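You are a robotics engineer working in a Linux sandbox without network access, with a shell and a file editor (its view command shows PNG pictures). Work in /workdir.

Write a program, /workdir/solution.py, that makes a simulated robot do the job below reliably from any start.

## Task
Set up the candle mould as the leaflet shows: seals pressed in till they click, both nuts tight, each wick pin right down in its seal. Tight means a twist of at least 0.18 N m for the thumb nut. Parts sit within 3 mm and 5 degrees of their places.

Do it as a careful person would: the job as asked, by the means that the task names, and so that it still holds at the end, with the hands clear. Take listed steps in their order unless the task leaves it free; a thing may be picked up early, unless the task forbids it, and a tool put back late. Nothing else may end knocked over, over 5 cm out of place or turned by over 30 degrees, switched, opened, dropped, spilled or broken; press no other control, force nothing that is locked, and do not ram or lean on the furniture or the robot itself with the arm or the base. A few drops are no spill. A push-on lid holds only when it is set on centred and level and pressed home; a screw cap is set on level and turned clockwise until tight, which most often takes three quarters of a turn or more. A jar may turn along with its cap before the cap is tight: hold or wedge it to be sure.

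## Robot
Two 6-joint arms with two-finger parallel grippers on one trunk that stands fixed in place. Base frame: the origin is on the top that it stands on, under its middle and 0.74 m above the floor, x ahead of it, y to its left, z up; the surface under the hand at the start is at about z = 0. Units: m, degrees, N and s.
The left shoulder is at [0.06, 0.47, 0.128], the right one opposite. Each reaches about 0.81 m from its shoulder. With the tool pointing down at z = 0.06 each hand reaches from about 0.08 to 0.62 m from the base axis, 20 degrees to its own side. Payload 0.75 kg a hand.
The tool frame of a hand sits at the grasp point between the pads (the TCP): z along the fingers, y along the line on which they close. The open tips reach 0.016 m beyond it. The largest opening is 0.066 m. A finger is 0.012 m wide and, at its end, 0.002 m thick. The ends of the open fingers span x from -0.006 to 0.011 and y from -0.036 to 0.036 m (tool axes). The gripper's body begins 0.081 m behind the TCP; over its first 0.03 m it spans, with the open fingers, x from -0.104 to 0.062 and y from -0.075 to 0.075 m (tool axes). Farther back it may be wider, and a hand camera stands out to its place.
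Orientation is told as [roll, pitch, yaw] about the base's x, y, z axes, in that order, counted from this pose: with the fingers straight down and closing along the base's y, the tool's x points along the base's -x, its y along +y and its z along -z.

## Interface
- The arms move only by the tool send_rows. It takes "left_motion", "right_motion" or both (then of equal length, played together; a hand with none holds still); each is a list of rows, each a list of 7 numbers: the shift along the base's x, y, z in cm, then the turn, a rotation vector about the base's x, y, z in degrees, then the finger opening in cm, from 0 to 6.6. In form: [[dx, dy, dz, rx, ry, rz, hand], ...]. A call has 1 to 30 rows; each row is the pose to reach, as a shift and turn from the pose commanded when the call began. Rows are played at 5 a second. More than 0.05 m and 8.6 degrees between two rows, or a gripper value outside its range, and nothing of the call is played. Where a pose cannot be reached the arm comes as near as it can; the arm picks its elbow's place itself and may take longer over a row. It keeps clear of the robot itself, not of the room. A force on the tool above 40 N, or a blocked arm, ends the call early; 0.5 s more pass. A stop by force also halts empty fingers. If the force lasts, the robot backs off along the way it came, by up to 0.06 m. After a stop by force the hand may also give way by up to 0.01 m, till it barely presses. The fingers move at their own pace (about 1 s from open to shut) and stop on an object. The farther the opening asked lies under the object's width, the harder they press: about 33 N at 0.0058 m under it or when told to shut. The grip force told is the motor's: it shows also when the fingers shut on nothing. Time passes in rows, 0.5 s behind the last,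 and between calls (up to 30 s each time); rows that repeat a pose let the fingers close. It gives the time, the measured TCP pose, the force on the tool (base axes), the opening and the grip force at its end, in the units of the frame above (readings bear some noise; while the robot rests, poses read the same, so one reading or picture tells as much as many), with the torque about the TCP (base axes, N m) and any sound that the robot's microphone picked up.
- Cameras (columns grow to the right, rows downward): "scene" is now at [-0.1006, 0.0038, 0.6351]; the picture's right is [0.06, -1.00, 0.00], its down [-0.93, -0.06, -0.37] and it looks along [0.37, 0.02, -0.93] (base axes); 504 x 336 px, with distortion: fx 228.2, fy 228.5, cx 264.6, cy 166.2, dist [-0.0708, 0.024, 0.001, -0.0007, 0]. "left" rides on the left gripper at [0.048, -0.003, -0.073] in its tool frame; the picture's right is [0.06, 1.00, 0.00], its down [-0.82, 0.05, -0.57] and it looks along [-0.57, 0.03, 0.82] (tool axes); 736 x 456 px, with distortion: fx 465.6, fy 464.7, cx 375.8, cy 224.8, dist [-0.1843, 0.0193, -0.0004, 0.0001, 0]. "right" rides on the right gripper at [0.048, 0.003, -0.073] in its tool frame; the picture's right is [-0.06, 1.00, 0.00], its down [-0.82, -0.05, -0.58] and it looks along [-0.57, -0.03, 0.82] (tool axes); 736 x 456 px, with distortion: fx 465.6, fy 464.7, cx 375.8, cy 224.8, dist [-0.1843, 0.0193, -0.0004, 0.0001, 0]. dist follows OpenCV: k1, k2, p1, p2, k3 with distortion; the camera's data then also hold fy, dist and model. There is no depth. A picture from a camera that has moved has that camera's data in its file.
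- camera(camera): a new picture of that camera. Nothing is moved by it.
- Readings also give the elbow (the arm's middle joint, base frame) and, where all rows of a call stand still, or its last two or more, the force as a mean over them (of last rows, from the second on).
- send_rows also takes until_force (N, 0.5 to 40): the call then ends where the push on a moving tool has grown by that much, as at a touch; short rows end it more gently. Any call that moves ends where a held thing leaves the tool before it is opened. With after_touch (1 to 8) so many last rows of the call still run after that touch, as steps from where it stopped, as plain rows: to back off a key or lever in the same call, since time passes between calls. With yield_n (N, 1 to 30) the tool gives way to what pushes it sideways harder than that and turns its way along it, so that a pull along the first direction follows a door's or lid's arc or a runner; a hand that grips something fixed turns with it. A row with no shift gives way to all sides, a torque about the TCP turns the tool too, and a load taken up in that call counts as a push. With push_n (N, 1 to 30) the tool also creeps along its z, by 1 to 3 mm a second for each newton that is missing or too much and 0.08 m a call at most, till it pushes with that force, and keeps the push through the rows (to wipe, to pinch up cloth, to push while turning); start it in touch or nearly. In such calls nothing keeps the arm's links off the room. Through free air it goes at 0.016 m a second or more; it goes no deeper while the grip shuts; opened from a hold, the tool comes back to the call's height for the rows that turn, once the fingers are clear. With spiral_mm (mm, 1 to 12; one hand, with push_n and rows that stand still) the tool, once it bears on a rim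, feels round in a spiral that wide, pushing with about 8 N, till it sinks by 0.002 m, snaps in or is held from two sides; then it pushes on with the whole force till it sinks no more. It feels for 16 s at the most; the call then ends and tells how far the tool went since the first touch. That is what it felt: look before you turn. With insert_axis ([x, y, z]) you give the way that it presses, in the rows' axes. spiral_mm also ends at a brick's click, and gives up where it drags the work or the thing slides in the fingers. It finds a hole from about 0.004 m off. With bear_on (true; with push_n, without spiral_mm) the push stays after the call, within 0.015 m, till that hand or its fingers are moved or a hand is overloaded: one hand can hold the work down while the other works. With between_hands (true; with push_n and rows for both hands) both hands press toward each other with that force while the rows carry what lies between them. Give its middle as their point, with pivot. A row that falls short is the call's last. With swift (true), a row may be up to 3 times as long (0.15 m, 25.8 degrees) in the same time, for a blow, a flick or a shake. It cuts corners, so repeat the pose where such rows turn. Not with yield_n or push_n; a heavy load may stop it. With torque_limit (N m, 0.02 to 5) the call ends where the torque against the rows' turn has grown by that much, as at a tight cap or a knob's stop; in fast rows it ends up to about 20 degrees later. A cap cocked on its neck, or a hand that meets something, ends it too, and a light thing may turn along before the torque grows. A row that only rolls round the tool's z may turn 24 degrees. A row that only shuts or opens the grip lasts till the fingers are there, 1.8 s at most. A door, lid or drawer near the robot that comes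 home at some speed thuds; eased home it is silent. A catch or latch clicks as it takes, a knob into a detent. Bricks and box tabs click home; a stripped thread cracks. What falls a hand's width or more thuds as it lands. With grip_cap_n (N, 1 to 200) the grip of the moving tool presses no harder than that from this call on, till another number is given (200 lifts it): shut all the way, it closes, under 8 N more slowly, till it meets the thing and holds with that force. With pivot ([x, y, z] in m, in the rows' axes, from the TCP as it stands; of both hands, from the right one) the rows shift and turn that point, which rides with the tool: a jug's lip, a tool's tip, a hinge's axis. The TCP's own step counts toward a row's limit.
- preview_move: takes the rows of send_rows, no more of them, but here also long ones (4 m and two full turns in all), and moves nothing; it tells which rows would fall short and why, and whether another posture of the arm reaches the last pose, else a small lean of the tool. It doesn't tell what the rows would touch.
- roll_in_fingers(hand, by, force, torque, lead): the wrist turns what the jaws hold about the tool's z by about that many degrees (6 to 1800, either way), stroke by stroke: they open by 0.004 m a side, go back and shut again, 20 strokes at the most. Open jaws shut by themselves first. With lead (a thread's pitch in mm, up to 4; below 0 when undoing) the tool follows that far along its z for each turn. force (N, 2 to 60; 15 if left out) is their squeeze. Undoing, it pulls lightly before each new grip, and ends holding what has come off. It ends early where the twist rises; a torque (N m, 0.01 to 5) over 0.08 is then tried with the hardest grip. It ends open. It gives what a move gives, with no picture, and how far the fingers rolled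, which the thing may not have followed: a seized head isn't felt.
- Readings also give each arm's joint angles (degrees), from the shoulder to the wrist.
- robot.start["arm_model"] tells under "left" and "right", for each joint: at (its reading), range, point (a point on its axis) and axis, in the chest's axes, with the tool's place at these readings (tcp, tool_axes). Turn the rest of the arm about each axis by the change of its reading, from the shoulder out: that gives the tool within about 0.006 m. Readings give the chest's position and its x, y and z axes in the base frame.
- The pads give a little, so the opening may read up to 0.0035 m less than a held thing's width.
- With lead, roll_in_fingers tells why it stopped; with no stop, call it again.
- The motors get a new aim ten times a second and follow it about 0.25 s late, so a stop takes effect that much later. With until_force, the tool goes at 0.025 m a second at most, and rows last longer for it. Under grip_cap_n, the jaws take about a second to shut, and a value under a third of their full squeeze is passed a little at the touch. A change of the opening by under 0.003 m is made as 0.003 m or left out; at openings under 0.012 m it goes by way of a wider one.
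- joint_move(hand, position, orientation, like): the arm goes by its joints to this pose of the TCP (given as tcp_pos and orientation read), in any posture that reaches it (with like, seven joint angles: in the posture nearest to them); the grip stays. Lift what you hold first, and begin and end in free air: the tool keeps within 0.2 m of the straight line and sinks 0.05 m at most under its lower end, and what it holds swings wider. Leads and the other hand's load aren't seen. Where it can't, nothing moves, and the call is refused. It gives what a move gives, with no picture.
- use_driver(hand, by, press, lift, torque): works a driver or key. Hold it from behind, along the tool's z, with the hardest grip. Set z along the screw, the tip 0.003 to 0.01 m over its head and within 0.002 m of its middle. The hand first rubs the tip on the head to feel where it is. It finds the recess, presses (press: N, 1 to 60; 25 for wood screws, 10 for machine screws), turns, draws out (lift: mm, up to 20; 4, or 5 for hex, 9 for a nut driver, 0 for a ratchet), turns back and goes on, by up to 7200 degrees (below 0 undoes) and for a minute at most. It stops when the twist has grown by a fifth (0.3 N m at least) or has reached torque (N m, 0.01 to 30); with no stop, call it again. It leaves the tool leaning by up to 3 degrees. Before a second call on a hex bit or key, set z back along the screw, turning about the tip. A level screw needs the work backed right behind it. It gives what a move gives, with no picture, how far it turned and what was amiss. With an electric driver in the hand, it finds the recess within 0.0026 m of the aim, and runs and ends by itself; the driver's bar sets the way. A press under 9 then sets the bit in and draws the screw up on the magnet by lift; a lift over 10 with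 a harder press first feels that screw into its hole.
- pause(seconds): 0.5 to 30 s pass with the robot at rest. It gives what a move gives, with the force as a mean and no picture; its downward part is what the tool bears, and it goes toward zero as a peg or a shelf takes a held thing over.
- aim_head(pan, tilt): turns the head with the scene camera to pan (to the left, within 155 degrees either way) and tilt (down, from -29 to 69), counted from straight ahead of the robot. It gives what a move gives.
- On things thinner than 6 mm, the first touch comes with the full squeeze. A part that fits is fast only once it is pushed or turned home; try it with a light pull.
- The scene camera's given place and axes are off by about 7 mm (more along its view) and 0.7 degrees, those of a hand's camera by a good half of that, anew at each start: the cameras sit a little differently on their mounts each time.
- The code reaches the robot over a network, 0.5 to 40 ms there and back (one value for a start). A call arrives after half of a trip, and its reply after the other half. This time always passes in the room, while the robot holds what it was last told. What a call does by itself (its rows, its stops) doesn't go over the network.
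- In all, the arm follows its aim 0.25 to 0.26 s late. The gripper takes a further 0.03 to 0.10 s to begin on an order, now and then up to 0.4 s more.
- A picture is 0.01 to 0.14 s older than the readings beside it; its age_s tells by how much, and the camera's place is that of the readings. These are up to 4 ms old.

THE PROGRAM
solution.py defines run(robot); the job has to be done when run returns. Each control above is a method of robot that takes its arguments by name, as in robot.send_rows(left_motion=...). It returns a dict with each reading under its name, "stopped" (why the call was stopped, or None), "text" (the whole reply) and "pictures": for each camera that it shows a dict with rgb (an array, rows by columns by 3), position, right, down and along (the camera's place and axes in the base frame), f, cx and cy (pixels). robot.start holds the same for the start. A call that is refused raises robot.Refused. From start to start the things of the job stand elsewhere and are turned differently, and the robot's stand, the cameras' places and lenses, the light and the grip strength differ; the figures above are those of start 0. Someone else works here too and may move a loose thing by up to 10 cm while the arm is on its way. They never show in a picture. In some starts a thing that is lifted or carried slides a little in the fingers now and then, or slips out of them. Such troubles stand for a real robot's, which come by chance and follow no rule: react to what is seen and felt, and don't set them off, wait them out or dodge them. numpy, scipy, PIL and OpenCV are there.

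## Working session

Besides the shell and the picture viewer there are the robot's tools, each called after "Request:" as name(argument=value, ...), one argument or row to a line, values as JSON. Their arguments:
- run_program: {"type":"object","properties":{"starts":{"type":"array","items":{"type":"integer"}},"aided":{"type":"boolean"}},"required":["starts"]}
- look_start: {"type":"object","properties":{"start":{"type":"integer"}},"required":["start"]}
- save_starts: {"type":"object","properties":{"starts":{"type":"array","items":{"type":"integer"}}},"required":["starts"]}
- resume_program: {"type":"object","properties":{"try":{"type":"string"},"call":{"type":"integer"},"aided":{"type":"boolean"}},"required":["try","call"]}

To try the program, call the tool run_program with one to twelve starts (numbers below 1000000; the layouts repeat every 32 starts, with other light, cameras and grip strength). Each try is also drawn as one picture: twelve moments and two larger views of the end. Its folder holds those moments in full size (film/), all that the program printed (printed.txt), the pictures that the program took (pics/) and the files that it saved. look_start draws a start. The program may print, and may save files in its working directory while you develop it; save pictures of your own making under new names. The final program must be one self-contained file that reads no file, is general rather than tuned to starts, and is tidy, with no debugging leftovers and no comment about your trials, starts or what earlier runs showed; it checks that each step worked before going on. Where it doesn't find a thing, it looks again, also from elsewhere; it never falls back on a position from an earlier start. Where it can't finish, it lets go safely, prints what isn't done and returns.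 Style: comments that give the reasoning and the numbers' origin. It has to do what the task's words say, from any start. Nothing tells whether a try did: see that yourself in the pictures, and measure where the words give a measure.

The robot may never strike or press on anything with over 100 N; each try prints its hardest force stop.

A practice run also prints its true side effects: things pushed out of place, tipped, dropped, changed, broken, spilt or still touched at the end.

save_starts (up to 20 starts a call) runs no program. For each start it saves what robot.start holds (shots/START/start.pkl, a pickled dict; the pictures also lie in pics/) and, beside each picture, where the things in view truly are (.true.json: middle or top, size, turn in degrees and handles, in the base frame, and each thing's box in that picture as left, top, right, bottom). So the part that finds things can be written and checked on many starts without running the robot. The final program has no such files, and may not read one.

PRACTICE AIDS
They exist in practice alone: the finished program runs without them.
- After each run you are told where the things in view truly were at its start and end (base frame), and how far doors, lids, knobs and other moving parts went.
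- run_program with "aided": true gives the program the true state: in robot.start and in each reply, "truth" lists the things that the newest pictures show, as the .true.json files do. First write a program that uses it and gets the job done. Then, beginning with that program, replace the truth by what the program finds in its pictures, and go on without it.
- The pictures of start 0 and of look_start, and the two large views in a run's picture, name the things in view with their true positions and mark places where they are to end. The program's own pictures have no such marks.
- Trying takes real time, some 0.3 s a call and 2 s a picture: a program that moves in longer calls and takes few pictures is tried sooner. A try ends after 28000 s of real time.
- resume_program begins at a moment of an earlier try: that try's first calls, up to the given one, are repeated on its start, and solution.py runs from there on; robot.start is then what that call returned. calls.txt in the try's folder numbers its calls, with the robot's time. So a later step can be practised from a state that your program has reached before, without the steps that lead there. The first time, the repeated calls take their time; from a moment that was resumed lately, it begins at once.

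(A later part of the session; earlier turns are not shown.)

```bash
cd /workdir && ls && wc -l src/*.py dev/*.py && cat src/m1_math.py src/m2_shapes.py
```

```text
build.py
dev
mont.py
pics
runs
sheet.py
shots
solution.py
src
start0
v
  165 src/m1_math.py
  230 src/m2_shapes.py
  196 src/m3_arm.py
   73 src/m4_plan.py
   85 dev/aid.py
   13 dev/chk.py
   13 dev/chk2.py
   24 dev/devtail.py
   23 dev/e1.py
   22 dev/e2.py
   15 dev/e3.py
   50 dev/explib.py
   26 dev/feas.py
   24 dev/fing0.py
   55 dev/fing1.py
   62 dev/fitbase.py
   19 dev/fiterr.py
   13 dev/fric.py
   17 dev/fric2.py
   21 dev/geo1.py
   16 dev/hull.py
    7 dev/kfit.py
   28 dev/kin.py
   23 dev/lagfit.py
    5 dev/lib.py
   12 dev/plot.py
   22 dev/probe.py
   13 dev/probe2.py
   23 dev/probe3.py
    8 dev/t.py
   76 dev/vis0.py
   20 dev/x1.py
   22 dev/x2.py
   14 dev/x3.py
   24 dev/x4.py
   22 dev/x5.py
   14 dev/x6.py
   24 dev/x7.py
 1519 total
import heapq
import itertools

import cv2
import numpy as np
from scipy.spatial import ConvexHull
from scipy.spatial.transform import Rotation

MM = 1e-3
DEG = np.pi / 180


class Trouble(Exception):
    """A step did not work; the caller may try it again."""


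# ---------------------------------------------------------------------------
# Poses: 4 x 4 matrices, metres and radians
# ---------------------------------------------------------------------------

def pose(R=np.eye(3), p=(0, 0, 0)):
    M = np.eye(4)
    M[:3, :3], M[:3, 3] = R, p
    return M


def inverse(M):
    return pose(M[:3, :3].T, -M[:3, :3].T @ M[:3, 3])


def turn(w):
    return cv2.Rodrigues(np.asarray(w, float))[0]


def turn_of(R):
    return Rotation.from_matrix(R).as_rotvec()


def twist(x):
    return pose(turn(x[3:6]), x[:3])


def about_x(a):
    c, s = np.cos(a), np.sin(a)
    return np.array([[1, 0, 0], [0, c, -s], [0, s, c]])


def about_y(a):
    c, s = np.cos(a), np.sin(a)
    return np.array([[c, 0, s], [0, 1, 0], [-s, 0, c]])


def about_z(a):
    c, s = np.cos(a), np.sin(a)
    return np.array([[c, -s, 0], [s, c, 0], [0, 0, 1]])


def apply(M, P):
    return np.asarray(P) @ M[:3, :3].T + M[:3, 3]


def shifted(M, d):
    return pose(M[:3, :3], M[:3, 3] + d)


def raised(M, h):
    return shifted(M, (0, 0, h))


def nudged(M, x):
    """M shifted by x[:3] and turned by x[3:] about its own origin, both in the outer axes."""
    return pose(turn(x[3:6]) @ M[:3, :3], M[:3, 3] + x[:3])


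def gap(M, goal):
    """The nudge that takes M to goal."""
    return np.r_[goal[:3, 3] - M[:3, 3], turn_of(goal[:3, :3] @ M[:3, :3].T)]


def upright(x, y, yaw=0.0, z=0.0):
    return pose(about_z(yaw), (x, y, z))


def yaw_of(M):
    return np.arctan2(M[1, 0], M[0, 0])


def tilt_of(M):
    return np.arccos(np.clip(M[2, 2], -1, 1))


def norm(v):
    return float(np.linalg.norm(v))


def wrap(a):
    return (a + np.pi) % (2 * np.pi) - np.pi


# ---------------------------------------------------------------------------
# Arm geometry, read off robot.start["arm_model"]
# ---------------------------------------------------------------------------

FINGERS_DOWN = np.diag([-1.0, 1.0, -1.0])
SHOULDER = {"left": np.array([0.06, 0.47, 0.128]), "right": np.array([0.06, -0.47, 0.128])}
UPPER_ARM = np.array([0.05955, 0, 0.3])
FOREARM, HAND = 0.3, 0.1997
# The joints turn about z, y, y, z, y, z. These are the left arm's ranges as planned with; the
# right arm's mirror them. preview_move refuses the waist beyond 77 degrees inward and 64
# outward. The elbow is kept from straightening and the wrist bent one way, off their
# singular poses.
JOINT_RANGE = np.array([(-75.5, 62), (-62, 66), (33, 157), (-125, 125), (16, 120), (-167, 167)]) * DEG


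def skeleton(hand, q):
    """Points on the six joint axes, the axes, and the tool pose."""
    R, points, axes = np.eye(3), [], []
    p = SHOULDER[hand]
    for j, link in enumerate([None, None, UPPER_ARM, None, (0, 0, FOREARM), None]):
        if link is not None:
            p = p + R @ link
        roll = j in (0, 3, 5)
        points.append(p)
        axes.append(R[:, 2 if roll else 1])
        R = R @ (about_z if roll else about_y)(q[j])
    return np.array(points), np.array(axes), pose(R, p + HAND * R[:, 2])


def forward(hand, q):
    return skeleton(hand, q)[2]


def jacobian(hand, q, at=None):
    points, axes, tool = skeleton(hand, q)
    at = tool[:3, 3] if at is None else at
    return np.hstack([np.cross(axes, at - points), axes]).T


def joints_for(hand, M):
    """The elbow-up, wrist-bent joint angles for a tool pose; None beyond the arm's length."""
    d = M[:3, 3] - HAND * M[:3, 2] - SHOULDER[hand]
    upper, crook = norm(UPPER_ARM), np.arctan2(UPPER_ARM[0], UPPER_ARM[2])
    c = (d @ d - upper ** 2 - FOREARM ** 2) / (2 * upper * FOREARM)
    if abs(c) > 1:
        return None
    bend = np.arccos(c)
    waist = np.arctan2(d[1], d[0])
    shoulder = (np.arctan2(np.hypot(d[0], d[1]), d[2]) - crook
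                - np.arctan2(FOREARM * np.sin(bend), upper + FOREARM * c))
    elbow = bend + crook
    W = (about_z(waist) @ about_y(shoulder + elbow)).T @ M[:3, :3]
    return np.array([waist, shoulder, elbow, np.arctan2(W[1, 2], W[0, 2]),
                     np.arccos(np.clip(W[2, 2], -1, 1)), np.arctan2(W[2, 1], -W[2, 0])])


def leeway(hand, q):
    """How far each joint is from the nearer end of its range."""
    q = q if hand == "left" else q * (-1, 1, 1, -1, 1, -1)
    return np.minimum(q - JOINT_RANGE[:, 0], JOINT_RANGE[:, 1] - q)


def leaning(azimuth, lean):
    """Tool axes with the fingers closing level. The camera looks toward azimuth; a positive
    lean swings the fingers that way (camera below), a negative one back (camera on top)."""
    return about_z(azimuth) @ about_y(-lean) @ FINGERS_DOWN
# ---------------------------------------------------------------------------
# The kit. Sizes were measured in close-up pictures. A part's frame has its origin
# in the middle of its underside, z up, and x from the small mould to the large one.
# ---------------------------------------------------------------------------

SIZES = ("small", "medium", "large")
SOCKET_X = np.array([-56, -7, 50]) * MM
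TUBE_R = np.array([16, 20, 24]) * MM
POST_X, POST_R, POST_TOP = 98 * MM, 4 * MM, 152 * MM
BASE_TOP = 16.5 * MM
FLANGE = 15 * MM
# Height of each part's underside in the finished mould.
SEAT_Z = {"seal": 15 * MM, "tube": 31 * MM, "pan": 101 * MM, "bridge": 123 * MM,
          "nut": 139 * MM, "pin": 28 * MM}


class Cylinder:
    def __init__(self, r, z0, z1, x=0.0):
        self.r, self.z0, self.z1, self.x = r, z0, z1, x

    def ring(self, r, z, n):
        a = np.arange(n) * 2 * np.pi / n
        return np.c_[self.x + r * np.cos(a), r * np.sin(a), np.full(n, z)]

    def corners(self):
        return np.vstack([self.ring(self.r, z, 12) for z in (self.z0, self.z1)])

    def balls(self, step):
        """Rows of x, y, z, radius that cover the surface; a rod is a string of beads."""
        if self.r < 5 * MM:
            z = np.arange(self.z1 - self.r / 2, self.z0, -4 * MM)
            return np.c_[np.full(len(z), self.x), 0 * z, z, np.full(len(z), self.r)]
        rings = [(self.r, z) for z in np.arange(self.z1, self.z0, -step)]
        rings += [(r, self.z1) for r in np.arange(self.r - step, 0, -step)]
        P = np.vstack([self.ring(r, z, int(2 * np.pi * r / step) + 3) for r, z in rings])
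        return np.c_[P, np.zeros(len(P))]

    def hides(self, P, eye, grow):
        """Which sight lines from the points P to the eye pass through the solid."""
        d, o = eye - P + 1e-12, P[:, :2] - (self.x, 0)
        a, b = (d[:, :2] ** 2).sum(1), (o * d[:, :2]).sum(1)
        disc = b * b - a * ((o * o).sum(1) - (self.r + grow) ** 2)
        root = np.sqrt(np.maximum(disc, 0))
        ta, tb = (self.z0 - grow - P[:, 2]) / d[:, 2], (self.z1 + grow - P[:, 2]) / d[:, 2]
        enter = np.maximum(np.maximum((-b - root) / a, np.minimum(ta, tb)), 0)
        leave = np.minimum(np.minimum((-b + root) / a, np.maximum(ta, tb)), 1)
        return (disc > 0) & (leave > enter)


class Box:
    def __init__(self, x, y, z):
        """Each argument is a range in millimetres."""
        self.lo, self.hi = np.array([x, y, z], float).T * MM

    def corners(self):
        return np.array(list(itertools.product(*zip(self.lo, self.hi))))

    def balls(self, step):
        axes = [np.linspace(a, b, int((b - a) / step) + 2) for a, b in zip(self.lo, self.hi)]
        P = np.array(list(itertools.product(*axes)))
        P = P[((P[:, :2] == self.lo[:2]).any(1) | (P == self.hi).any(1))]
        return np.c_[P, np.zeros(len(P))]

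    def hides(self, P, eye, grow):
        d = eye - P + 1e-12
        ta, tb = (self.lo - grow - P) / d, (self.hi + grow - P) / d
        return np.minimum(np.maximum(ta, tb).min(1), 1) > np.maximum(np.minimum(ta, tb).max(1), 0)


def solids_of(kind, r):
    if kind == "seal":
        return [Cylinder(r + 1 * MM, 0, FLANGE), Cylinder(r - 2.3 * MM, FLANGE, 27 * MM)]
    if kind == "tube":
        return [Cylinder(r, 0, 75 * MM)]
    if kind == "base":
        return [Box((-115, 115), (-40, 40), (0, BASE_TOP / MM))] + [
            Cylinder(POST_R, BASE_TOP, POST_TOP, s * POST_X) for s in (-1, 1)]
    return {"pan": [Box((-111, 111), (-29, 29), (0, 22))],
            "bridge": [Box((-111, 111), (-9, 9), (0, 16))],
            "nut": [Cylinder(14 * MM, 0, 16 * MM)],
            "pin": [Cylinder(1.5 * MM, 0, 111 * MM), Cylinder(7 * MM, 111 * MM, 133 * MM)],
            "block": [Box((-68, 68), (-15, 15), (0, 38))],
            # The leaflet is a leaning board; its frame lies in the middle of its lower edge.
            "leaflet": [Box((-212, 212), (0, 6), (0, 320))]}[kind]


def planes_of(points):
    return np.unique(np.round(ConvexHull(points).equations, 6), axis=0)


class Part:
    def __init__(self, kind, size=None, at=None):
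        self.kind, self.size, self.pose = kind, size, at
        self.r = TUBE_R[size] if kind in ("seal", "tube") else None
        self.name = f"{SIZES[size]} {kind}" if self.r else kind
        self.round = kind in ("seal", "tube", "nut", "pin")
        self.solids = solids_of(kind, self.r)
        self.balls = np.vstack([s.balls((16 if kind == "leaflet" else 7) * MM) for s in self.solids])
        self.corners = np.vstack([s.corners() for s in self.solids])
        self.height = self.corners[:, 2].max()
        self.placed = False

    def middle(self):
        return apply(self.pose, (0, 0, self.height / 2))


# ---------------------------------------------------------------------------
# Clearance
# ---------------------------------------------------------------------------

# The gripper as convex pieces in the tool frame, drawn round it in pictures that the other
# hand took. A finger is given for the +y side, with y counted from its pad.
def finger_piece(*levels):
    return MM * np.array([(x, y, z) for xs, ys, z in levels for x in xs for y in ys], float)


FINGER_TIP = finger_piece(((-4, 9), (0, 3), 18), ((-6, 10), (6,), 11), ((-15, 16), (0, 13), -6))
FINGER = finger_piece(((-15, 16), (0, 13), -6), ((-29, 29), (3,), -40), ((-20, 20), (26,), -36),
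                      ((-29, 29), (4, 26), -68))
GRIPPER_BODY = [Box((-28, 22), (-75, 75), (-96, -68)).corners(),       # rail
                Box((-40, 22), (-25, 25), (-190, -96)).corners(),      # motors
                Box((22, 62), (-11, 11), (-92, -70)).corners(),        # hand camera
                Box((-104, -40), (-23, 23), (-137, -90)).corners()]    # bracket opposite
OPEN = 66 * MM
AMPLE = 40 * MM


class Body:
    """What rides on the wrist: the gripper at some opening and perhaps a held part."""
    cache = {}

    def __init__(self, opening, held=None, grasp=None):
        key = round(opening / MM)
        if key not in self.cache:
            pieces = [(piece + (0, key * MM / 2, 0)) * (1, side, 1)
                      for piece in (FINGER_TIP, FINGER) for side in (1, -1)] + GRIPPER_BODY
            self.cache[key] = pieces, [planes_of(p) for p in pieces]
        pieces, planes = self.cache[key]
        if held is not None:
            load = [apply(inverse(grasp), s.corners()) for s in held.solids]
            pieces, planes = pieces + load, planes + [planes_of(p) for p in load]
        self.corners, self.planes = np.vstack(pieces), np.vstack(planes).astype(np.float32)
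        self.starts = np.cumsum([0] + [len(p) for p in planes[:-1]])
        self.lo, self.hi = self.corners.min(0) - AMPLE, self.corners.max(0) + AMPLE


class Room:
    """The table and everything on it, as a cloud of small balls."""

    def __init__(self, parts, extra=()):
        clouds = [np.c_[apply(p.pose, p.balls[:, :3]), p.balls[:, 3]] for p in parts]
        # The robot's own camera pole and arm bases. The controller refuses poses near them,
        # so they are drawn generously.
        z = np.arange(0, 0.7, 0.015)
        clouds.append(np.c_[-0.02 - 0.1 * z, 0 * z, z, np.where(z < 0.03, 0.06, 0.045)])
        for shoulder in SHOULDER.values():
            foot = Cylinder(0.11, 0, 0.025).balls(0.015)
            clouds += [foot + (*shoulder[:2], 0, 0.005), [(*shoulder[:2], 0.06, 0.075)]]
        balls = np.vstack(clouds + list(extra))
        self.centres, self.radii = balls[:, :3].T.astype(np.float32), balls[:, 3].astype(np.float32)
        self.tall = balls[balls[:, 2] + balls[:, 3] > 0.07][::2]

    def clearance(self, hand, q, body):
        """Smallest gap between the arm and the room, counted up to AMPLE."""
        points, _, tool = skeleton(hand, q)
        least = min(AMPLE, apply(tool, body.corners)[:, 2].min())
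        back = inverse(tool).astype(np.float32)
        local = back[:3, :3] @ self.centres + back[:3, 3:]
        near = ((local + self.radii > body.lo[:, None]) & (local - self.radii < body.hi[:, None])).all(0)
        if near.any():
            d = body.planes[:, :3] @ local[:, near] + body.planes[:, 3:]
            d = np.min([piece.max(0) for piece in np.split(d, body.starts[1:])], axis=0)
            least = min(least, (d - self.radii[near]).min())
        # The forearm, as a capsule of 4 cm from elbow to wrist.
        elbow, along = points[2], points[4] - points[2]
        rel = self.tall[:, :3] - elbow
        rel -= np.clip(rel @ along / (along @ along), 0, 1)[:, None] * along
        return float(min(least, (np.sqrt((rel * rel).sum(1)) - self.tall[:, 3]).min() - 0.04))

    def passable(self, hand, a, b, body, margin):
        """Whether the straight way in joint space keeps the margin. Each step is no longer
        than the gap just found allows."""
        sweep = np.abs(b - a) @ (0.7, 0.7, 0.55, 0.3, 0.3, 0.14) + 1e-9
        s = 0.0
        while s < 1:
            free = self.clearance(hand, a + s * (b - a), body)
            if free < margin:
                return False
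            s += max(free - margin / 2, 3 * MM) / sweep
        return True

    def route(self, arm, start, goal, body, margin=18 * MM):
        """Joint waypoints from start to goal: the shortest way over a small road map of poses
        above and behind both ends. Ends that are themselves tight are left and entered with
        a margin to match."""
        hand, nodes = arm.hand, [start, goal]
        for q in (start, goal):
            M = forward(hand, q)
            inward = SHOULDER[hand] - M[:3, 3]
            inward = np.r_[inward[:2], 0] / norm(inward[:2])
            for up, back in itertools.product((0.03, 0.07, 0.13, 0.2), (0, 0.05, 0.12)):
                for way in (inward, np.array([-1.0, 0, 0]))[:2 if back else 1]:
                    nodes.append(arm.reach(shifted(M, way * back + (0, 0, up))))
            for roll in (q[5], (start[5] + goal[5]) / 2):
                nodes.append(np.r_[q[0], np.array([-20, 90, 0, 100]) * DEG, roll])
        nodes = [q for q in nodes if q is not None]
        free = [self.clearance(hand, q, body) for q in nodes]
        places = [forward(hand, q)[:3, 3] for q in nodes]
        queue, reached = [(0.0, 0.0, [0])], set()
        length = lambda i, j: norm(places[i] - places[j]) + 0.05 * np.abs(nodes[i] - nodes[j]).max()
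        while queue:
            _, cost, path = heapq.heappop(queue)
            j = path[-1]
            if j in reached:
                continue
            if len(path) > 1:
                i = path[-2]
                need = min(margin, min(free[i], free[j]) - 2 * MM)
                if need < margin - 2 * MM and length(i, j) > 0.15:
                    continue
                if not self.passable(hand, nodes[i], nodes[j], body, need):
                    continue
            if j == 1:
                return [nodes[k] for k in path]
            reached.add(j)
            for k in range(1, len(nodes)):
                if k not in reached and (k == 1 or free[k] > margin):
                    step = cost + length(j, k) + 0.02
                    heapq.heappush(queue, (step + length(k, 1), step, path + [k]))
        return None
```

```bash
cd /workdir && cat src/m3_arm.py src/m4_plan.py
```

```text
# ---------------------------------------------------------------------------
# Moving an arm
# ---------------------------------------------------------------------------

# Joint stiffness in N m per radian, from the torque read against the lag while pressing.
STIFFNESS = np.array([80, 240, 240, 60, 80, 25])


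def dead_band(hand, q):
    """How far a joint's aim has to lie from the joint before it moves down (row 0) or up
    (row 1). The band's middle and width grow with the weight on the joint; the factors
    (degrees, degrees per N m) were fitted to slow steps all over the workspace."""
    points, axes, tool = skeleton(hand, q)
    masses = [(1, 0.79, (points[1] + 2 * points[2]) / 3),
              (2, 0.73, points[2] + 0.62 * (points[4] - points[2])),
              (4, 0.72, apply(tool, (-0.007, 0, -0.104)))]
    load = sum((np.arange(6) <= last) * (axes * np.cross(centre - points, (0, 0, -9.81 * mass))).sum(1)
               for last, mass, centre in masses)
    middle = -load * (0, 0.145, 0.135, 0.65, 0.25, 0)
    half = (0.14, 0.19, 0.08, 0.1, 0.16, 0.1) + np.abs(load) * (0, 0.087, 0.09, 0, 0, 0)
    return np.array([middle - half, middle + half]) * DEG


class Arm:
    """All poses and joint angles here are true ones: readings plus the offsets found by
    calibration. Only `aim`, the pose last commanded, is in the controller's terms."""

    def __init__(self, link, hand):
        self.link, self.hand = link, hand
        self.offset = np.zeros(6)
        self.learnt = np.zeros((2, 6))
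        self.opening = OPEN
        self.aim = None

    def read(self, name):
        return self.link.latest[f"{self.hand}_{name}"]

    def q_read(self):
        R = Rotation.from_euler("xyz", self.read("orientation"), degrees=True).as_matrix()
        return joints_for(self.hand, pose(R @ FINGERS_DOWN, self.read("tcp_pos")))

    def q(self):
        return self.q_read() + self.offset

    def tool(self):
        return forward(self.hand, self.q())

    def reach(self, M):
        """Joint angles for a tool pose, or None if they are out of range."""
        q = joints_for(self.hand, M)
        return q if q is not None and leeway(self.hand, q - self.offset).min() > 0 else None

    def band(self, q):
        return dead_band(self.hand, q) + self.learnt

    def take_charge(self, q=None):
        """Rows count from the commanded pose, which no reading tells. A joint move sets it."""
        q = self.q() if q is None else q
        aim = q - self.offset + self.band(q).mean(0)
        M = forward(self.hand, aim)
        angles = Rotation.from_matrix(M[:3, :3] @ FINGERS_DOWN).as_euler("xyz", degrees=True)
        self.link.call("joint_move", hand=self.hand, position=M[:3, 3].tolist(),
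                       orientation=angles.tolist())
        self.aim = aim

    def play(self, aims, **options):
        """Sends joint aims as rows. Returns False if the robot did not get through them."""
        if self.aim is None:
            # The last call was cut short, which leaves the command about where the arm is.
            start = self.q_read()
        else:
            start = self.aim
        # Twenty rows turn less than half a circle, so their rotation vectors do not wrap.
        for k in range(0, len(aims), 20):
            origin = forward(self.hand, start)
            steps = [gap(origin, forward(self.hand, a)) for a in aims[k:k + 20]]
            rows = [[*(s[:3] * 100).tolist(), *(s[3:] / DEG).tolist(), self.opening * 100] for s in steps]
            reply = self.link.call("send_rows", **{f"{self.hand}_motion": rows}, **options)
            if reply["stopped"] or any("out of reach" in key for key in reply):
                self.aim = None
                return False
            start = aims[k:k + 20][-1]
        if self.aim is not None:
            self.aim = start
        return True

    def lag(self):
        return self.band(self.q()).mean(0) if self.aim is None else self.aim - self.q_read()

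    def follow(self, path, push=None, hold=1, **options):
        """Goes through the joint angles in path, one a row. Each joint's aim leads it by the
        edge of its dead band. push holds a joint torque for each row, made by aiming beyond."""
        before = here = self.q()
        low, high = self.band(here)
        lag = np.clip(self.lag(), low, high)
        heading, aims = np.zeros(6), []
        for k, q in enumerate(path):
            moving = np.abs(q - here) > 0.03 * DEG
            heading = np.where(moving, np.sign(q - here), heading)
            here = np.where(moving, q, here)
            spring = 0 if push is None else push[k] / STIFFNESS
            side = np.where(np.abs(spring) > 0.05 * DEG, np.sign(spring), heading)
            low, high = self.band(q)
            aims.append(q - self.offset + spring + np.where(side > 0, high, np.where(side < 0, low, lag)))
        done = self.play(aims + aims[-1:] * hold, **options)
        self.link.note("follow", self.hand, before, np.array(path), heading, self.q(), self.lag(), self.learnt.copy(), push is None)  # DEV
        return done, heading * (np.abs(self.q() - before) > 0.02 * DEG)

    def move(self, path):
        """follow in free air, where what is left of the lag tells the dead band's edge."""
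        done, heading = self.follow(path)
        if not done:
            raise Trouble(f"the {self.hand} arm was stopped")
        miss = self.lag() - self.band(self.q())
        for row, way in enumerate((-1, 1)):
            self.learnt[row] += 0.25 * np.clip(miss[row], -DEG, DEG) * (heading == way)

    def spaced(self, corners, pace):
        """Rows along a polyline in joint space, easing in and out at each corner. At pace 1
        a row is 4 cm or 7 degrees, just within the limits of send_rows."""
        path = []
        for a, b in zip(corners, corners[1:]):
            s = np.linspace(0, 1, 25)
            poses = [forward(self.hand, a + t * (b - a)) for t in s]
            steps = [gap(m, n) for m, n in zip(poses, poses[1:])]
            cost = np.cumsum([0] + [max(norm(d[:3]) / 0.04, norm(d[3:]) / (7 * DEG), 1e-9) for d in steps])
            n = int(np.ceil(cost[-1] / pace)) + 1
            rate = np.minimum(np.minimum(np.arange(n) + 1, n - np.arange(n)) / 2, 1)
            path += [a + t * (b - a) for t in np.interp(np.cumsum(rate) / rate.sum() * cost[-1], cost, s)]
        return path

    def travel(self, corners, pace=1.0):
        if self.aim is None:
            self.take_charge()
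        self.move(self.spaced(corners, pace))

    def line(self, goal, step, start=None):
        """Joint angles along the straight way to a tool pose, `step` metres apart."""
        start = self.tool() if start is None else start
        d = gap(start, goal)
        n = int(max(norm(d[:3]) / step, norm(d[3:]) / (5 * DEG))) + 1
        path = [joints_for(self.hand, nudged(start, d * k / n)) for k in range(1, n + 1)]
        if any(q is None for q in path):
            raise Trouble(f"out of the {self.hand} arm's reach")
        return path

    def glide(self, goal, step=10 * MM):
        self.move(self.line(goal, step))

    def settle(self, goal, spot=(0, 0, 0), within=0.5 * MM, tries=8):
        """Brings a spot, given in the tool frame, to where it is at the goal pose. Height and
        turn matter less, so the last millimetre is left to the joints that have little
        friction. Returns the level miss that remains."""
        for k in range(tries + 1):
            q, now = self.q(), self.tool()
            at = apply(now, spot)
            miss = np.r_[apply(goal, spot) - at, gap(now, goal)[3:]]
            level = norm(miss[:2])
            if k == tries or (level < within and abs(miss[2]) < 2.5 * within and norm(miss[3:]) < 1200 * within * DEG):
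                self.link.note("settle", self.hand, k, miss)  # DEV
                return level
            weight = np.array([1, 1, 0.5, 0.04, 0.04, 0.04])
            J = jacobian(self.hand, q, at) * weight[:, None]
            dislike = np.diag(np.array([0.02, 0.08, 0.04, 0.02, 0.005, 0.005]) ** 2) * (norm(miss[:3]) < 3 * MM)
            self.move([q + np.linalg.solve(J.T @ J + dislike + 1e-8 * np.eye(6), J.T @ (miss * weight))])

    def press(self, goal, force, step=2 * MM, hold=2):
        """Goes straight to goal and there builds up a force (a vector, N) by aiming beyond it
        as far as the soft joints yield under that force, so that it has no sideways part."""
        path = self.line(goal, step)
        torque = jacobian(self.hand, path[-1])[:3].T @ force
        ramp = int(norm(force) / 4) + 1
        push = [0 * torque] * len(path) + [torque * k / ramp for k in range(1, ramp + 1)]
        return self.follow(path + path[-1:] * ramp, push, hold)[0]

    def set_fingers(self, opening, **options):
        self.opening = float(np.clip(opening, 0, OPEN))
        aim = self.q_read() if self.aim is None else self.aim
        self.play([aim] * 2, **options)


class Link:
    """The robot, with the newest readings kept at hand."""

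    def __init__(self, robot):
        self.robot, self.latest, self.sounds = robot, robot.start, []
        self.note = getattr(robot, "note", lambda *a: None)  # DEV

    def call(self, name, **arguments):
        try:
            reply = getattr(self.robot, name)(**arguments)
        except self.robot.Refused as refusal:
            raise Trouble(f"{name} was refused: {refusal}") from refusal
        if "left_tcp_pos" in reply:
            self.latest = reply
        return reply
# ---------------------------------------------------------------------------
# Choosing a grip
# ---------------------------------------------------------------------------

# Where the pads bear on a thing, in the tool frame: on the fingers' middle line, 8 mm from the tips.
PINCH = np.array([2.5, 0, 10]) * MM


class Grip:
    """A way to hold a part: the tool's pose in the part's frame and the width between the pads."""

    def __init__(self, at, azimuth, lean, width, cost, spare=16 * MM):
        R = leaning(azimuth * DEG, lean * DEG)
        self.pose = pose(R, np.array(at) * MM - R @ PINCH)
        self.lean, self.width, self.cost = lean, width, cost
        self.wide = min(OPEN, width + spare)
        self.loose = min(OPEN, width + 7 * MM)


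def grips_of(part, relay=False):
    """Grips with the part standing upright. relay adds those that only serve to shift it."""
    if part.kind == "seal":
        return [Grip((0, 0, 24.5), 0, lean, 2 * part.r - 4.6 * MM, (lean / 50) ** 2)
                for lean in range(-50, 61, 10)]
    if part.kind == "tube":
        return [Grip((0, 0, 60), 0, lean, 2 * part.r, (lean / 50) ** 2) for lean in range(-50, 51, 10)]
    if part.kind == "nut":
        return [Grip((0, 0, 11.5), 0, lean, 28 * MM, (lean / 50) ** 2)
                for lean in (range(-30, 31, 10) if relay else [0])]
    if part.kind == "pin":
        return [Grip((0, 0, 122), 0, lean, 14 * MM, ((lean + 62) / 15) ** 2) for lean in (-70, -65, -60, -55)]
    width, z = (58 * MM, 13) if part.kind == "pan" else (18 * MM, 11.5)
    grips = [Grip((x, 0, z), azimuth, lean, width, (lean / 30) ** 2 + (x / 25) ** 2)
             for x in (range(-45, 46, 15) if relay else (-15, 0, 15))
             for azimuth in (0, 180) for lean in range(-40 if relay else -20, 41 if relay else 21, 10)]
    if relay and part.kind == "pan":
        # Across one of the two end compartments, which lets the tool lean the other way.
        grips += [Grip((x, 0, 20), azimuth, lean, 26.5 * MM, 4 + (lean / 30) ** 2, 12 * MM)
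                  for x in (-97.7, 97.7) for azimuth in (90, -90) for lean in range(-30, 31, 10)]
    return grips


class Station:
    """The arm at a part's place with a given grip: where it takes the part up or sets it down."""

    def __init__(self, arm, grip, part_pose, rise, cost):
        self.arm, self.grip, self.part_pose, self.rise, self.cost = arm, grip, part_pose, rise, cost
        self.tool = part_pose @ grip.pose


def stations(arm, grip, part, at, room, opening, rise, step=10):
    """The ways to bring this grip to a part at the pose `at`, coming straight down from `rise`
    above, the best first. A round part may be met from any side."""
    body, found = Body(opening), []
    comfort = np.array([3, 5, 15, 50, 20, 12]) * DEG
    for spin in range(0, 360, step) if part.round else [0]:
        spun = at @ pose(about_z(spin * DEG))
        tool = spun @ grip.pose
        low = arm.reach(tool)
        high = None if low is None else arm.reach(raised(tool, rise))
        if high is None or np.abs(high - low).max() > 1:
            continue
        tight = room.clearance(arm.hand, low, body)
        if tight < 1.5 * MM:
            continue
        # Being close from above is harmless, so the sideways gap is taken a little higher.
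        side = room.clearance(arm.hand, low + (high - low) * min(1, 12 * MM / rise), body)
        if side < 4 * MM:
            continue
        strain = np.maximum(1 - np.minimum(leeway(arm.hand, low), leeway(arm.hand, high)) / comfort, 0)
        cost = max(2 - side / (10 * MM), 0) ** 2 * 2 + max(1 - tight / (6 * MM), 0) + 2 * strain @ strain
        found.append(Station(arm, grip, spun, rise, cost + 0.05 * low[5] ** 2))
    return sorted(found, key=lambda s: s.cost)
```

```bash
cd /workdir && cat dev/aid.py dev/devtail.py build.py dev/lib.py; cat dev/x7.py
```

```text
DQ={'left':np.radians([-.13,.02,.04,0,-.31,-4.76]),'right':np.radians([.98,.27,-.04,-2.21,-.57,1.81])}
NAMES={'small seal':('seal',0),'medium seal':('seal',1),'large seal':('seal',2),'small mould tube':('tube',0),'medium mould tube':('tube',1),'large mould tube':('tube',2),'pouring pan':('pan',None),'wick bridge':('bridge',None),'thumb nut':('nut',None),'wick pin':('pin',None),'mould base':('base',None)}
def parts_from_truth(things):
    P=[]
    for t in things:
        if t['name'] in NAMES:
            P.append(Part(*NAMES[t['name']],at=upright(*t['centre'][:2],t['yaw']*DEG,t['foot_top_z'][0])))
        if t['name']=='mould leaflet' and t['centre'][1]>-.4:
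            P.append(Part('leaflet',at=upright(*t['centre'][:2],t['yaw']*DEG)@pose(about_x(-35*DEG),(0,-.0965,0))))
    b=[p for p in P if p.kind=='base']
    if b: P.append(Part('block',at=upright(b[0].pose[0,3]+.131,b[0].pose[1,3]+.27,-90*DEG)))
    return P
RISE={'seal':20*MM,'tube':30*MM,'pan':65*MM,'bridge':42*MM,'nut':27*MM,'pin':128*MM}
class X:
    def __init__(s,robot):
        s.link=Link(robot); s.arms={h:Arm(s.link,h) for h in SHOULDER}
        for h,a in s.arms.items(): a.offset=DQ[h]
        s.parts=parts_from_truth(pickle.load(open('/workdir/dev/truth.pkl','rb'))[3]); s.base=s.get('base')
    def get(s,kind,i=0): return [p for p in s.parts if p.kind==kind and p.size in(None,i)][0 if kind in('seal','tube') else i]
    def seat(s,kind,i=0):
        x=SOCKET_X[i] if kind in('seal','tube','pin') else (i*2-1)*POST_X if kind=='nut' else 0
        return s.base.pose@upright(x,0,0,SEAT_Z[kind])
    def room(s,but=None): return Room([p for p in s.parts if p is not but])
    def parkq(s,a): return a.reach(pose(leaning(0,0),(0.3,SHOULDER[a.hand][1],0.32)))
    def go(s,a,q,body,but=None):
        r=s.room(but).route(a,a.q(),q,body); a.travel(r)
    def park(s,a): s.go(a,s.parkq(a),Body(a.opening))
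    def truth(s,name,cam='scene'):
        r=s.link.call('camera',camera=cam)
        for t in r.get('truth',{}) if isinstance(r.get('truth'),list) else r.get('truth',{}).get('things',[]):
            if name in t['name']: print('   truth',t['name'],t['centre'],'yaw',t['yaw'],'tilt',t['tilt'],t['foot_top_z'],{k:v for k,v in t.items() if k not in('name','centre','yaw','tilt','foot_top_z','size','box')})
    def plan(s,part,goal,hands=('left','right'),relay=False,rise=None,pick=lambda g:True):
        room=s.room(part); best=[]
        for h in hands:
            a=s.arms[h]
            for g in filter(pick,grips_of(part,relay)):
                A=stations(a,g,part,part.pose,room,g.wide,45*MM)
                B=A and stations(a,g,part,goal,room,g.loose,rise or RISE[part.kind],5)
                if B: best.append((g.cost+A[0].cost+B[0].cost,A[0],B[0]))
        best.sort(key=lambda b:b[0])
        if not best: return None
        c,A,B=best[0]; print('plan',part.name,A.arm.hand,'lean',A.grip.lean,'cost %.1f'%c,(A.arm.reach(A.tool)/DEG).round(),(A.arm.reach(B.tool)/DEG).round()); return A,B
    def hover(s,st,body,but):
        room=s.room(but); best=None
        for up in np.arange(0,.16,.02):
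            M=raised(st.tool,st.rise+up); q=st.arm.reach(M)
            if q is None: break
            c=room.clearance(st.arm.hand,q,body)
            if best is None or c>best[0]+.002: best=c,M,q
            if c>.018: break
        return best[1:]
    def say(s,a,tag,goal):
        print('  ',tag,'miss',gap(goal,a.tool())[:3]/MM,gap(goal,a.tool())[3:]/DEG,'F',a.read('force'),'open',a.read('opening'),a.read('grip_force'),'t',s.link.latest['time'])
    def pick(s,part,A):
        a=A.arm; a.opening=A.grip.wide; M,q=s.hover(A,Body(A.grip.wide),None); s.go(a,q,Body(OPEN))
        for cam in(a.hand,'scene'):
            r=s.link.call('camera',camera=cam); T=r['truth'] if isinstance(r['truth'],list) else r['truth']['things']
            c=[p for p in parts_from_truth(T) if p.name==part.name and norm(p.pose[:3,3]-part.pose[:3,3])<(.11 if part.kind!='pin' else .02)]
            if c:
                if norm(c[0].pose[:3,3]-part.pose[:3,3])>.002: print('MOVED',c[0].pose[:3,3]); part.pose=c[0].pose; return None
                break
        a.glide(raised(A.tool,12*MM)); a.glide(A.tool,4*MM); a.settle(A.tool,PINCH); s.say(a,'at grip',A.tool)
        a.set_fingers(0); s.say(a,'shut',A.tool); G=inverse(A.part_pose)@a.tool(); G=G@pose(p=(0,(inverse(G))[1,3] if 0 else apply(inverse(G),apply(A.grip.pose,PINCH))[1],0))
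        s.link.call('camera',camera=a.hand)
        a.glide(raised(A.tool,A.rise)); s.link.call('camera',camera=a.hand); s.say(a,'lifted',raised(A.tool,A.rise))
        return G
    def fetch(s,part,goal,**k):
        while True:
            A,B=s.plan(part,goal,**k)
            for o in s.arms.values():
                if o is not A.arm and norm(o.q()-s.parkq(o))>.2: s.park(o)
            G=s.pick(part,A)
            if G is not None: s.carry(part,B,G); return A.arm,B,G
    def carry(s,part,B,G):
        a=B.arm; B.tool=B.part_pose@G; body=Body(B.grip.width,part,G); M,q=s.hover(B,body,part); s.go(a,q,body,part)
        a.glide(raised(B.tool,B.rise)); s.link.call('camera',camera=a.hand)
    def release(s,part,B):
        a=B.arm; a.set_fingers(B.grip.loose); s.link.call('camera',camera=a.hand); part.pose=B.part_pose
        B.rise=35*MM; M,q=s.hover(B,Body(B.grip.loose),None); a.glide(M)
    def watch(s,a,pt,az,dist=.17):
        for lean in(55,50,45,40,30):
            R=leaning(az*DEG,lean*DEG); M=pose(R,np.array(pt)-R@(np.array([.048,0,-.073])+dist*np.array([-.574,0,.819]))); q=a.reach(M)
            if q is not None and s.room().clearance(a.hand,q,Body(OPEN))>.015: a.opening=OPEN; s.go(a,q,Body(OPEN)); return
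        print('no watch')

# ---- development wrapper ----
import pickle, time, traceback, os
np.set_printoptions(linewidth=200,suppress=True,precision=2)
class Rec:
    def __init__(s,r): s.r=r; s.start=r.start; s.Refused=r.Refused; s.log=[('start',{},r.start,None)]; s.notes=[]; s.n=0
    def note(s,*a): s.notes.append((len(s.log)-1,)+a)
    def __getattr__(s,name):
        f=getattr(s.r,name)
        def g(**k):
            s.n+=1
            try: r=f(**k)
            except s.Refused as e: s.log.append((name,k,{'refused':str(e)},None)); print('REFUSED',name,e); raise
            s.log.append((name,k,r,None))
            odd={a:b for a,b in r.items() if not a.startswith(('left_','right_','chest','head')) and a not in('time','text','pictures','truth','taken') and 'joints allow' not in a and b is not None}
            if odd and name!='preview_move': print('  [%d] %s'%(len(s.log)-1,name),odd)
            return r
        return g
def run(robot):
    rec=Rec(robot); t=time.time()
    try: main(rec)
    except Exception: traceback.print_exc(file=__import__('sys').stdout)
    finally:
        pickle.dump(rec.log,open('log.pkl','wb')); pickle.dump(rec.notes,open('notes.pkl','wb')); print('real %.0f cpu %.0f calls %d'%(time.time()-t,time.process_time(),len(rec.log)))
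import sys,glob,re
src='\n\n'.join(open(f).read() for f in sorted(glob.glob('/workdir/src/m*.py')))
if sys.argv[1]=='final':
    src='\n'.join(l for l in src.split('\n') if not l.endswith('# DEV'))
else:
    src='import os\nos.environ["OPENBLAS_NUM_THREADS"]="1"\n'+src+'\nmain=globals().get("run")\n'+open('/workdir/dev/devtail.py').read()+''.join(open('/workdir/dev/'+f).read() for f in sys.argv[2:])
open('/workdir/solution.py','w').write(src); compile(src,'solution.py','exec'); print(len(src.split('\n')),'lines')
import glob,sys,json,pickle
sys.path.insert(0,'/workdir')
for f in sorted(glob.glob('/workdir/src/m*.py')): exec(compile(open(f).read(),f,'exec'))
np.set_printoptions(linewidth=200,suppress=True,precision=2)
from sheet import sheet
def main(robot):
    if 'left_tcp_pos' not in robot.start: robot.start=robot.pause(seconds=.5)
    x=X(robot); a=x.arms['right']; a.opening=.04; a.take_charge()
    S=x.seat('nut',1); z=.143
    def over(c,z):
        M=pose(leaning(0,0),(S[0,3],S[1,3],z+.0115+.010)); q=joints_for('right',M); q[5]=c; return q
    def tz(): return a.read('torque')[2]
    for stroke in range(7):
        q=over(-155*DEG,z); a.opening=.036; a.travel([a.q(),q]) if stroke==0 else a.play([a.aim+np.r_[0,0,0,0,0,-22*DEG*k] for k in range(1,8)]) and a.play([a.aim+np.r_[0,0,0,0,0,-22*DEG*k] for k in range(1,8)])
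        a.settle(forward('right',q),(0,0,.01),.7*MM); a.set_fingers(0); x.say(a,'shut',forward('right',q))
        ok=True
        for half in (0,1):
            ok=a.play([a.aim+np.r_[0,0,0,0,0,22*DEG*k] for k in range(1,8)],torque_limit=.1)
            print('   roll',a.q()[5]/DEG,'tz',a.read('torque'),a.read('opening'),x.link.latest['time'],x.link.latest['stopped'])
            if not ok: break
        x.truth('thumb',a.hand)
        if not ok: break
        z-=1.25*MM*308/360; a.set_fingers(.036)
    a.aim=a.q_read()
    for k in range(30):
        if a.q()[5]>165*DEG: break
        ok=a.play([a.aim+np.r_[0,0,0,0,0,3*DEG]]*2); print('   step %.1f'%(a.q()[5]/DEG),'tz',a.read('torque'),x.link.latest['stopped'])
        if k%6==5: x.truth('thumb',a.hand)
        if not ok or 'heard' in x.link.latest: break
```

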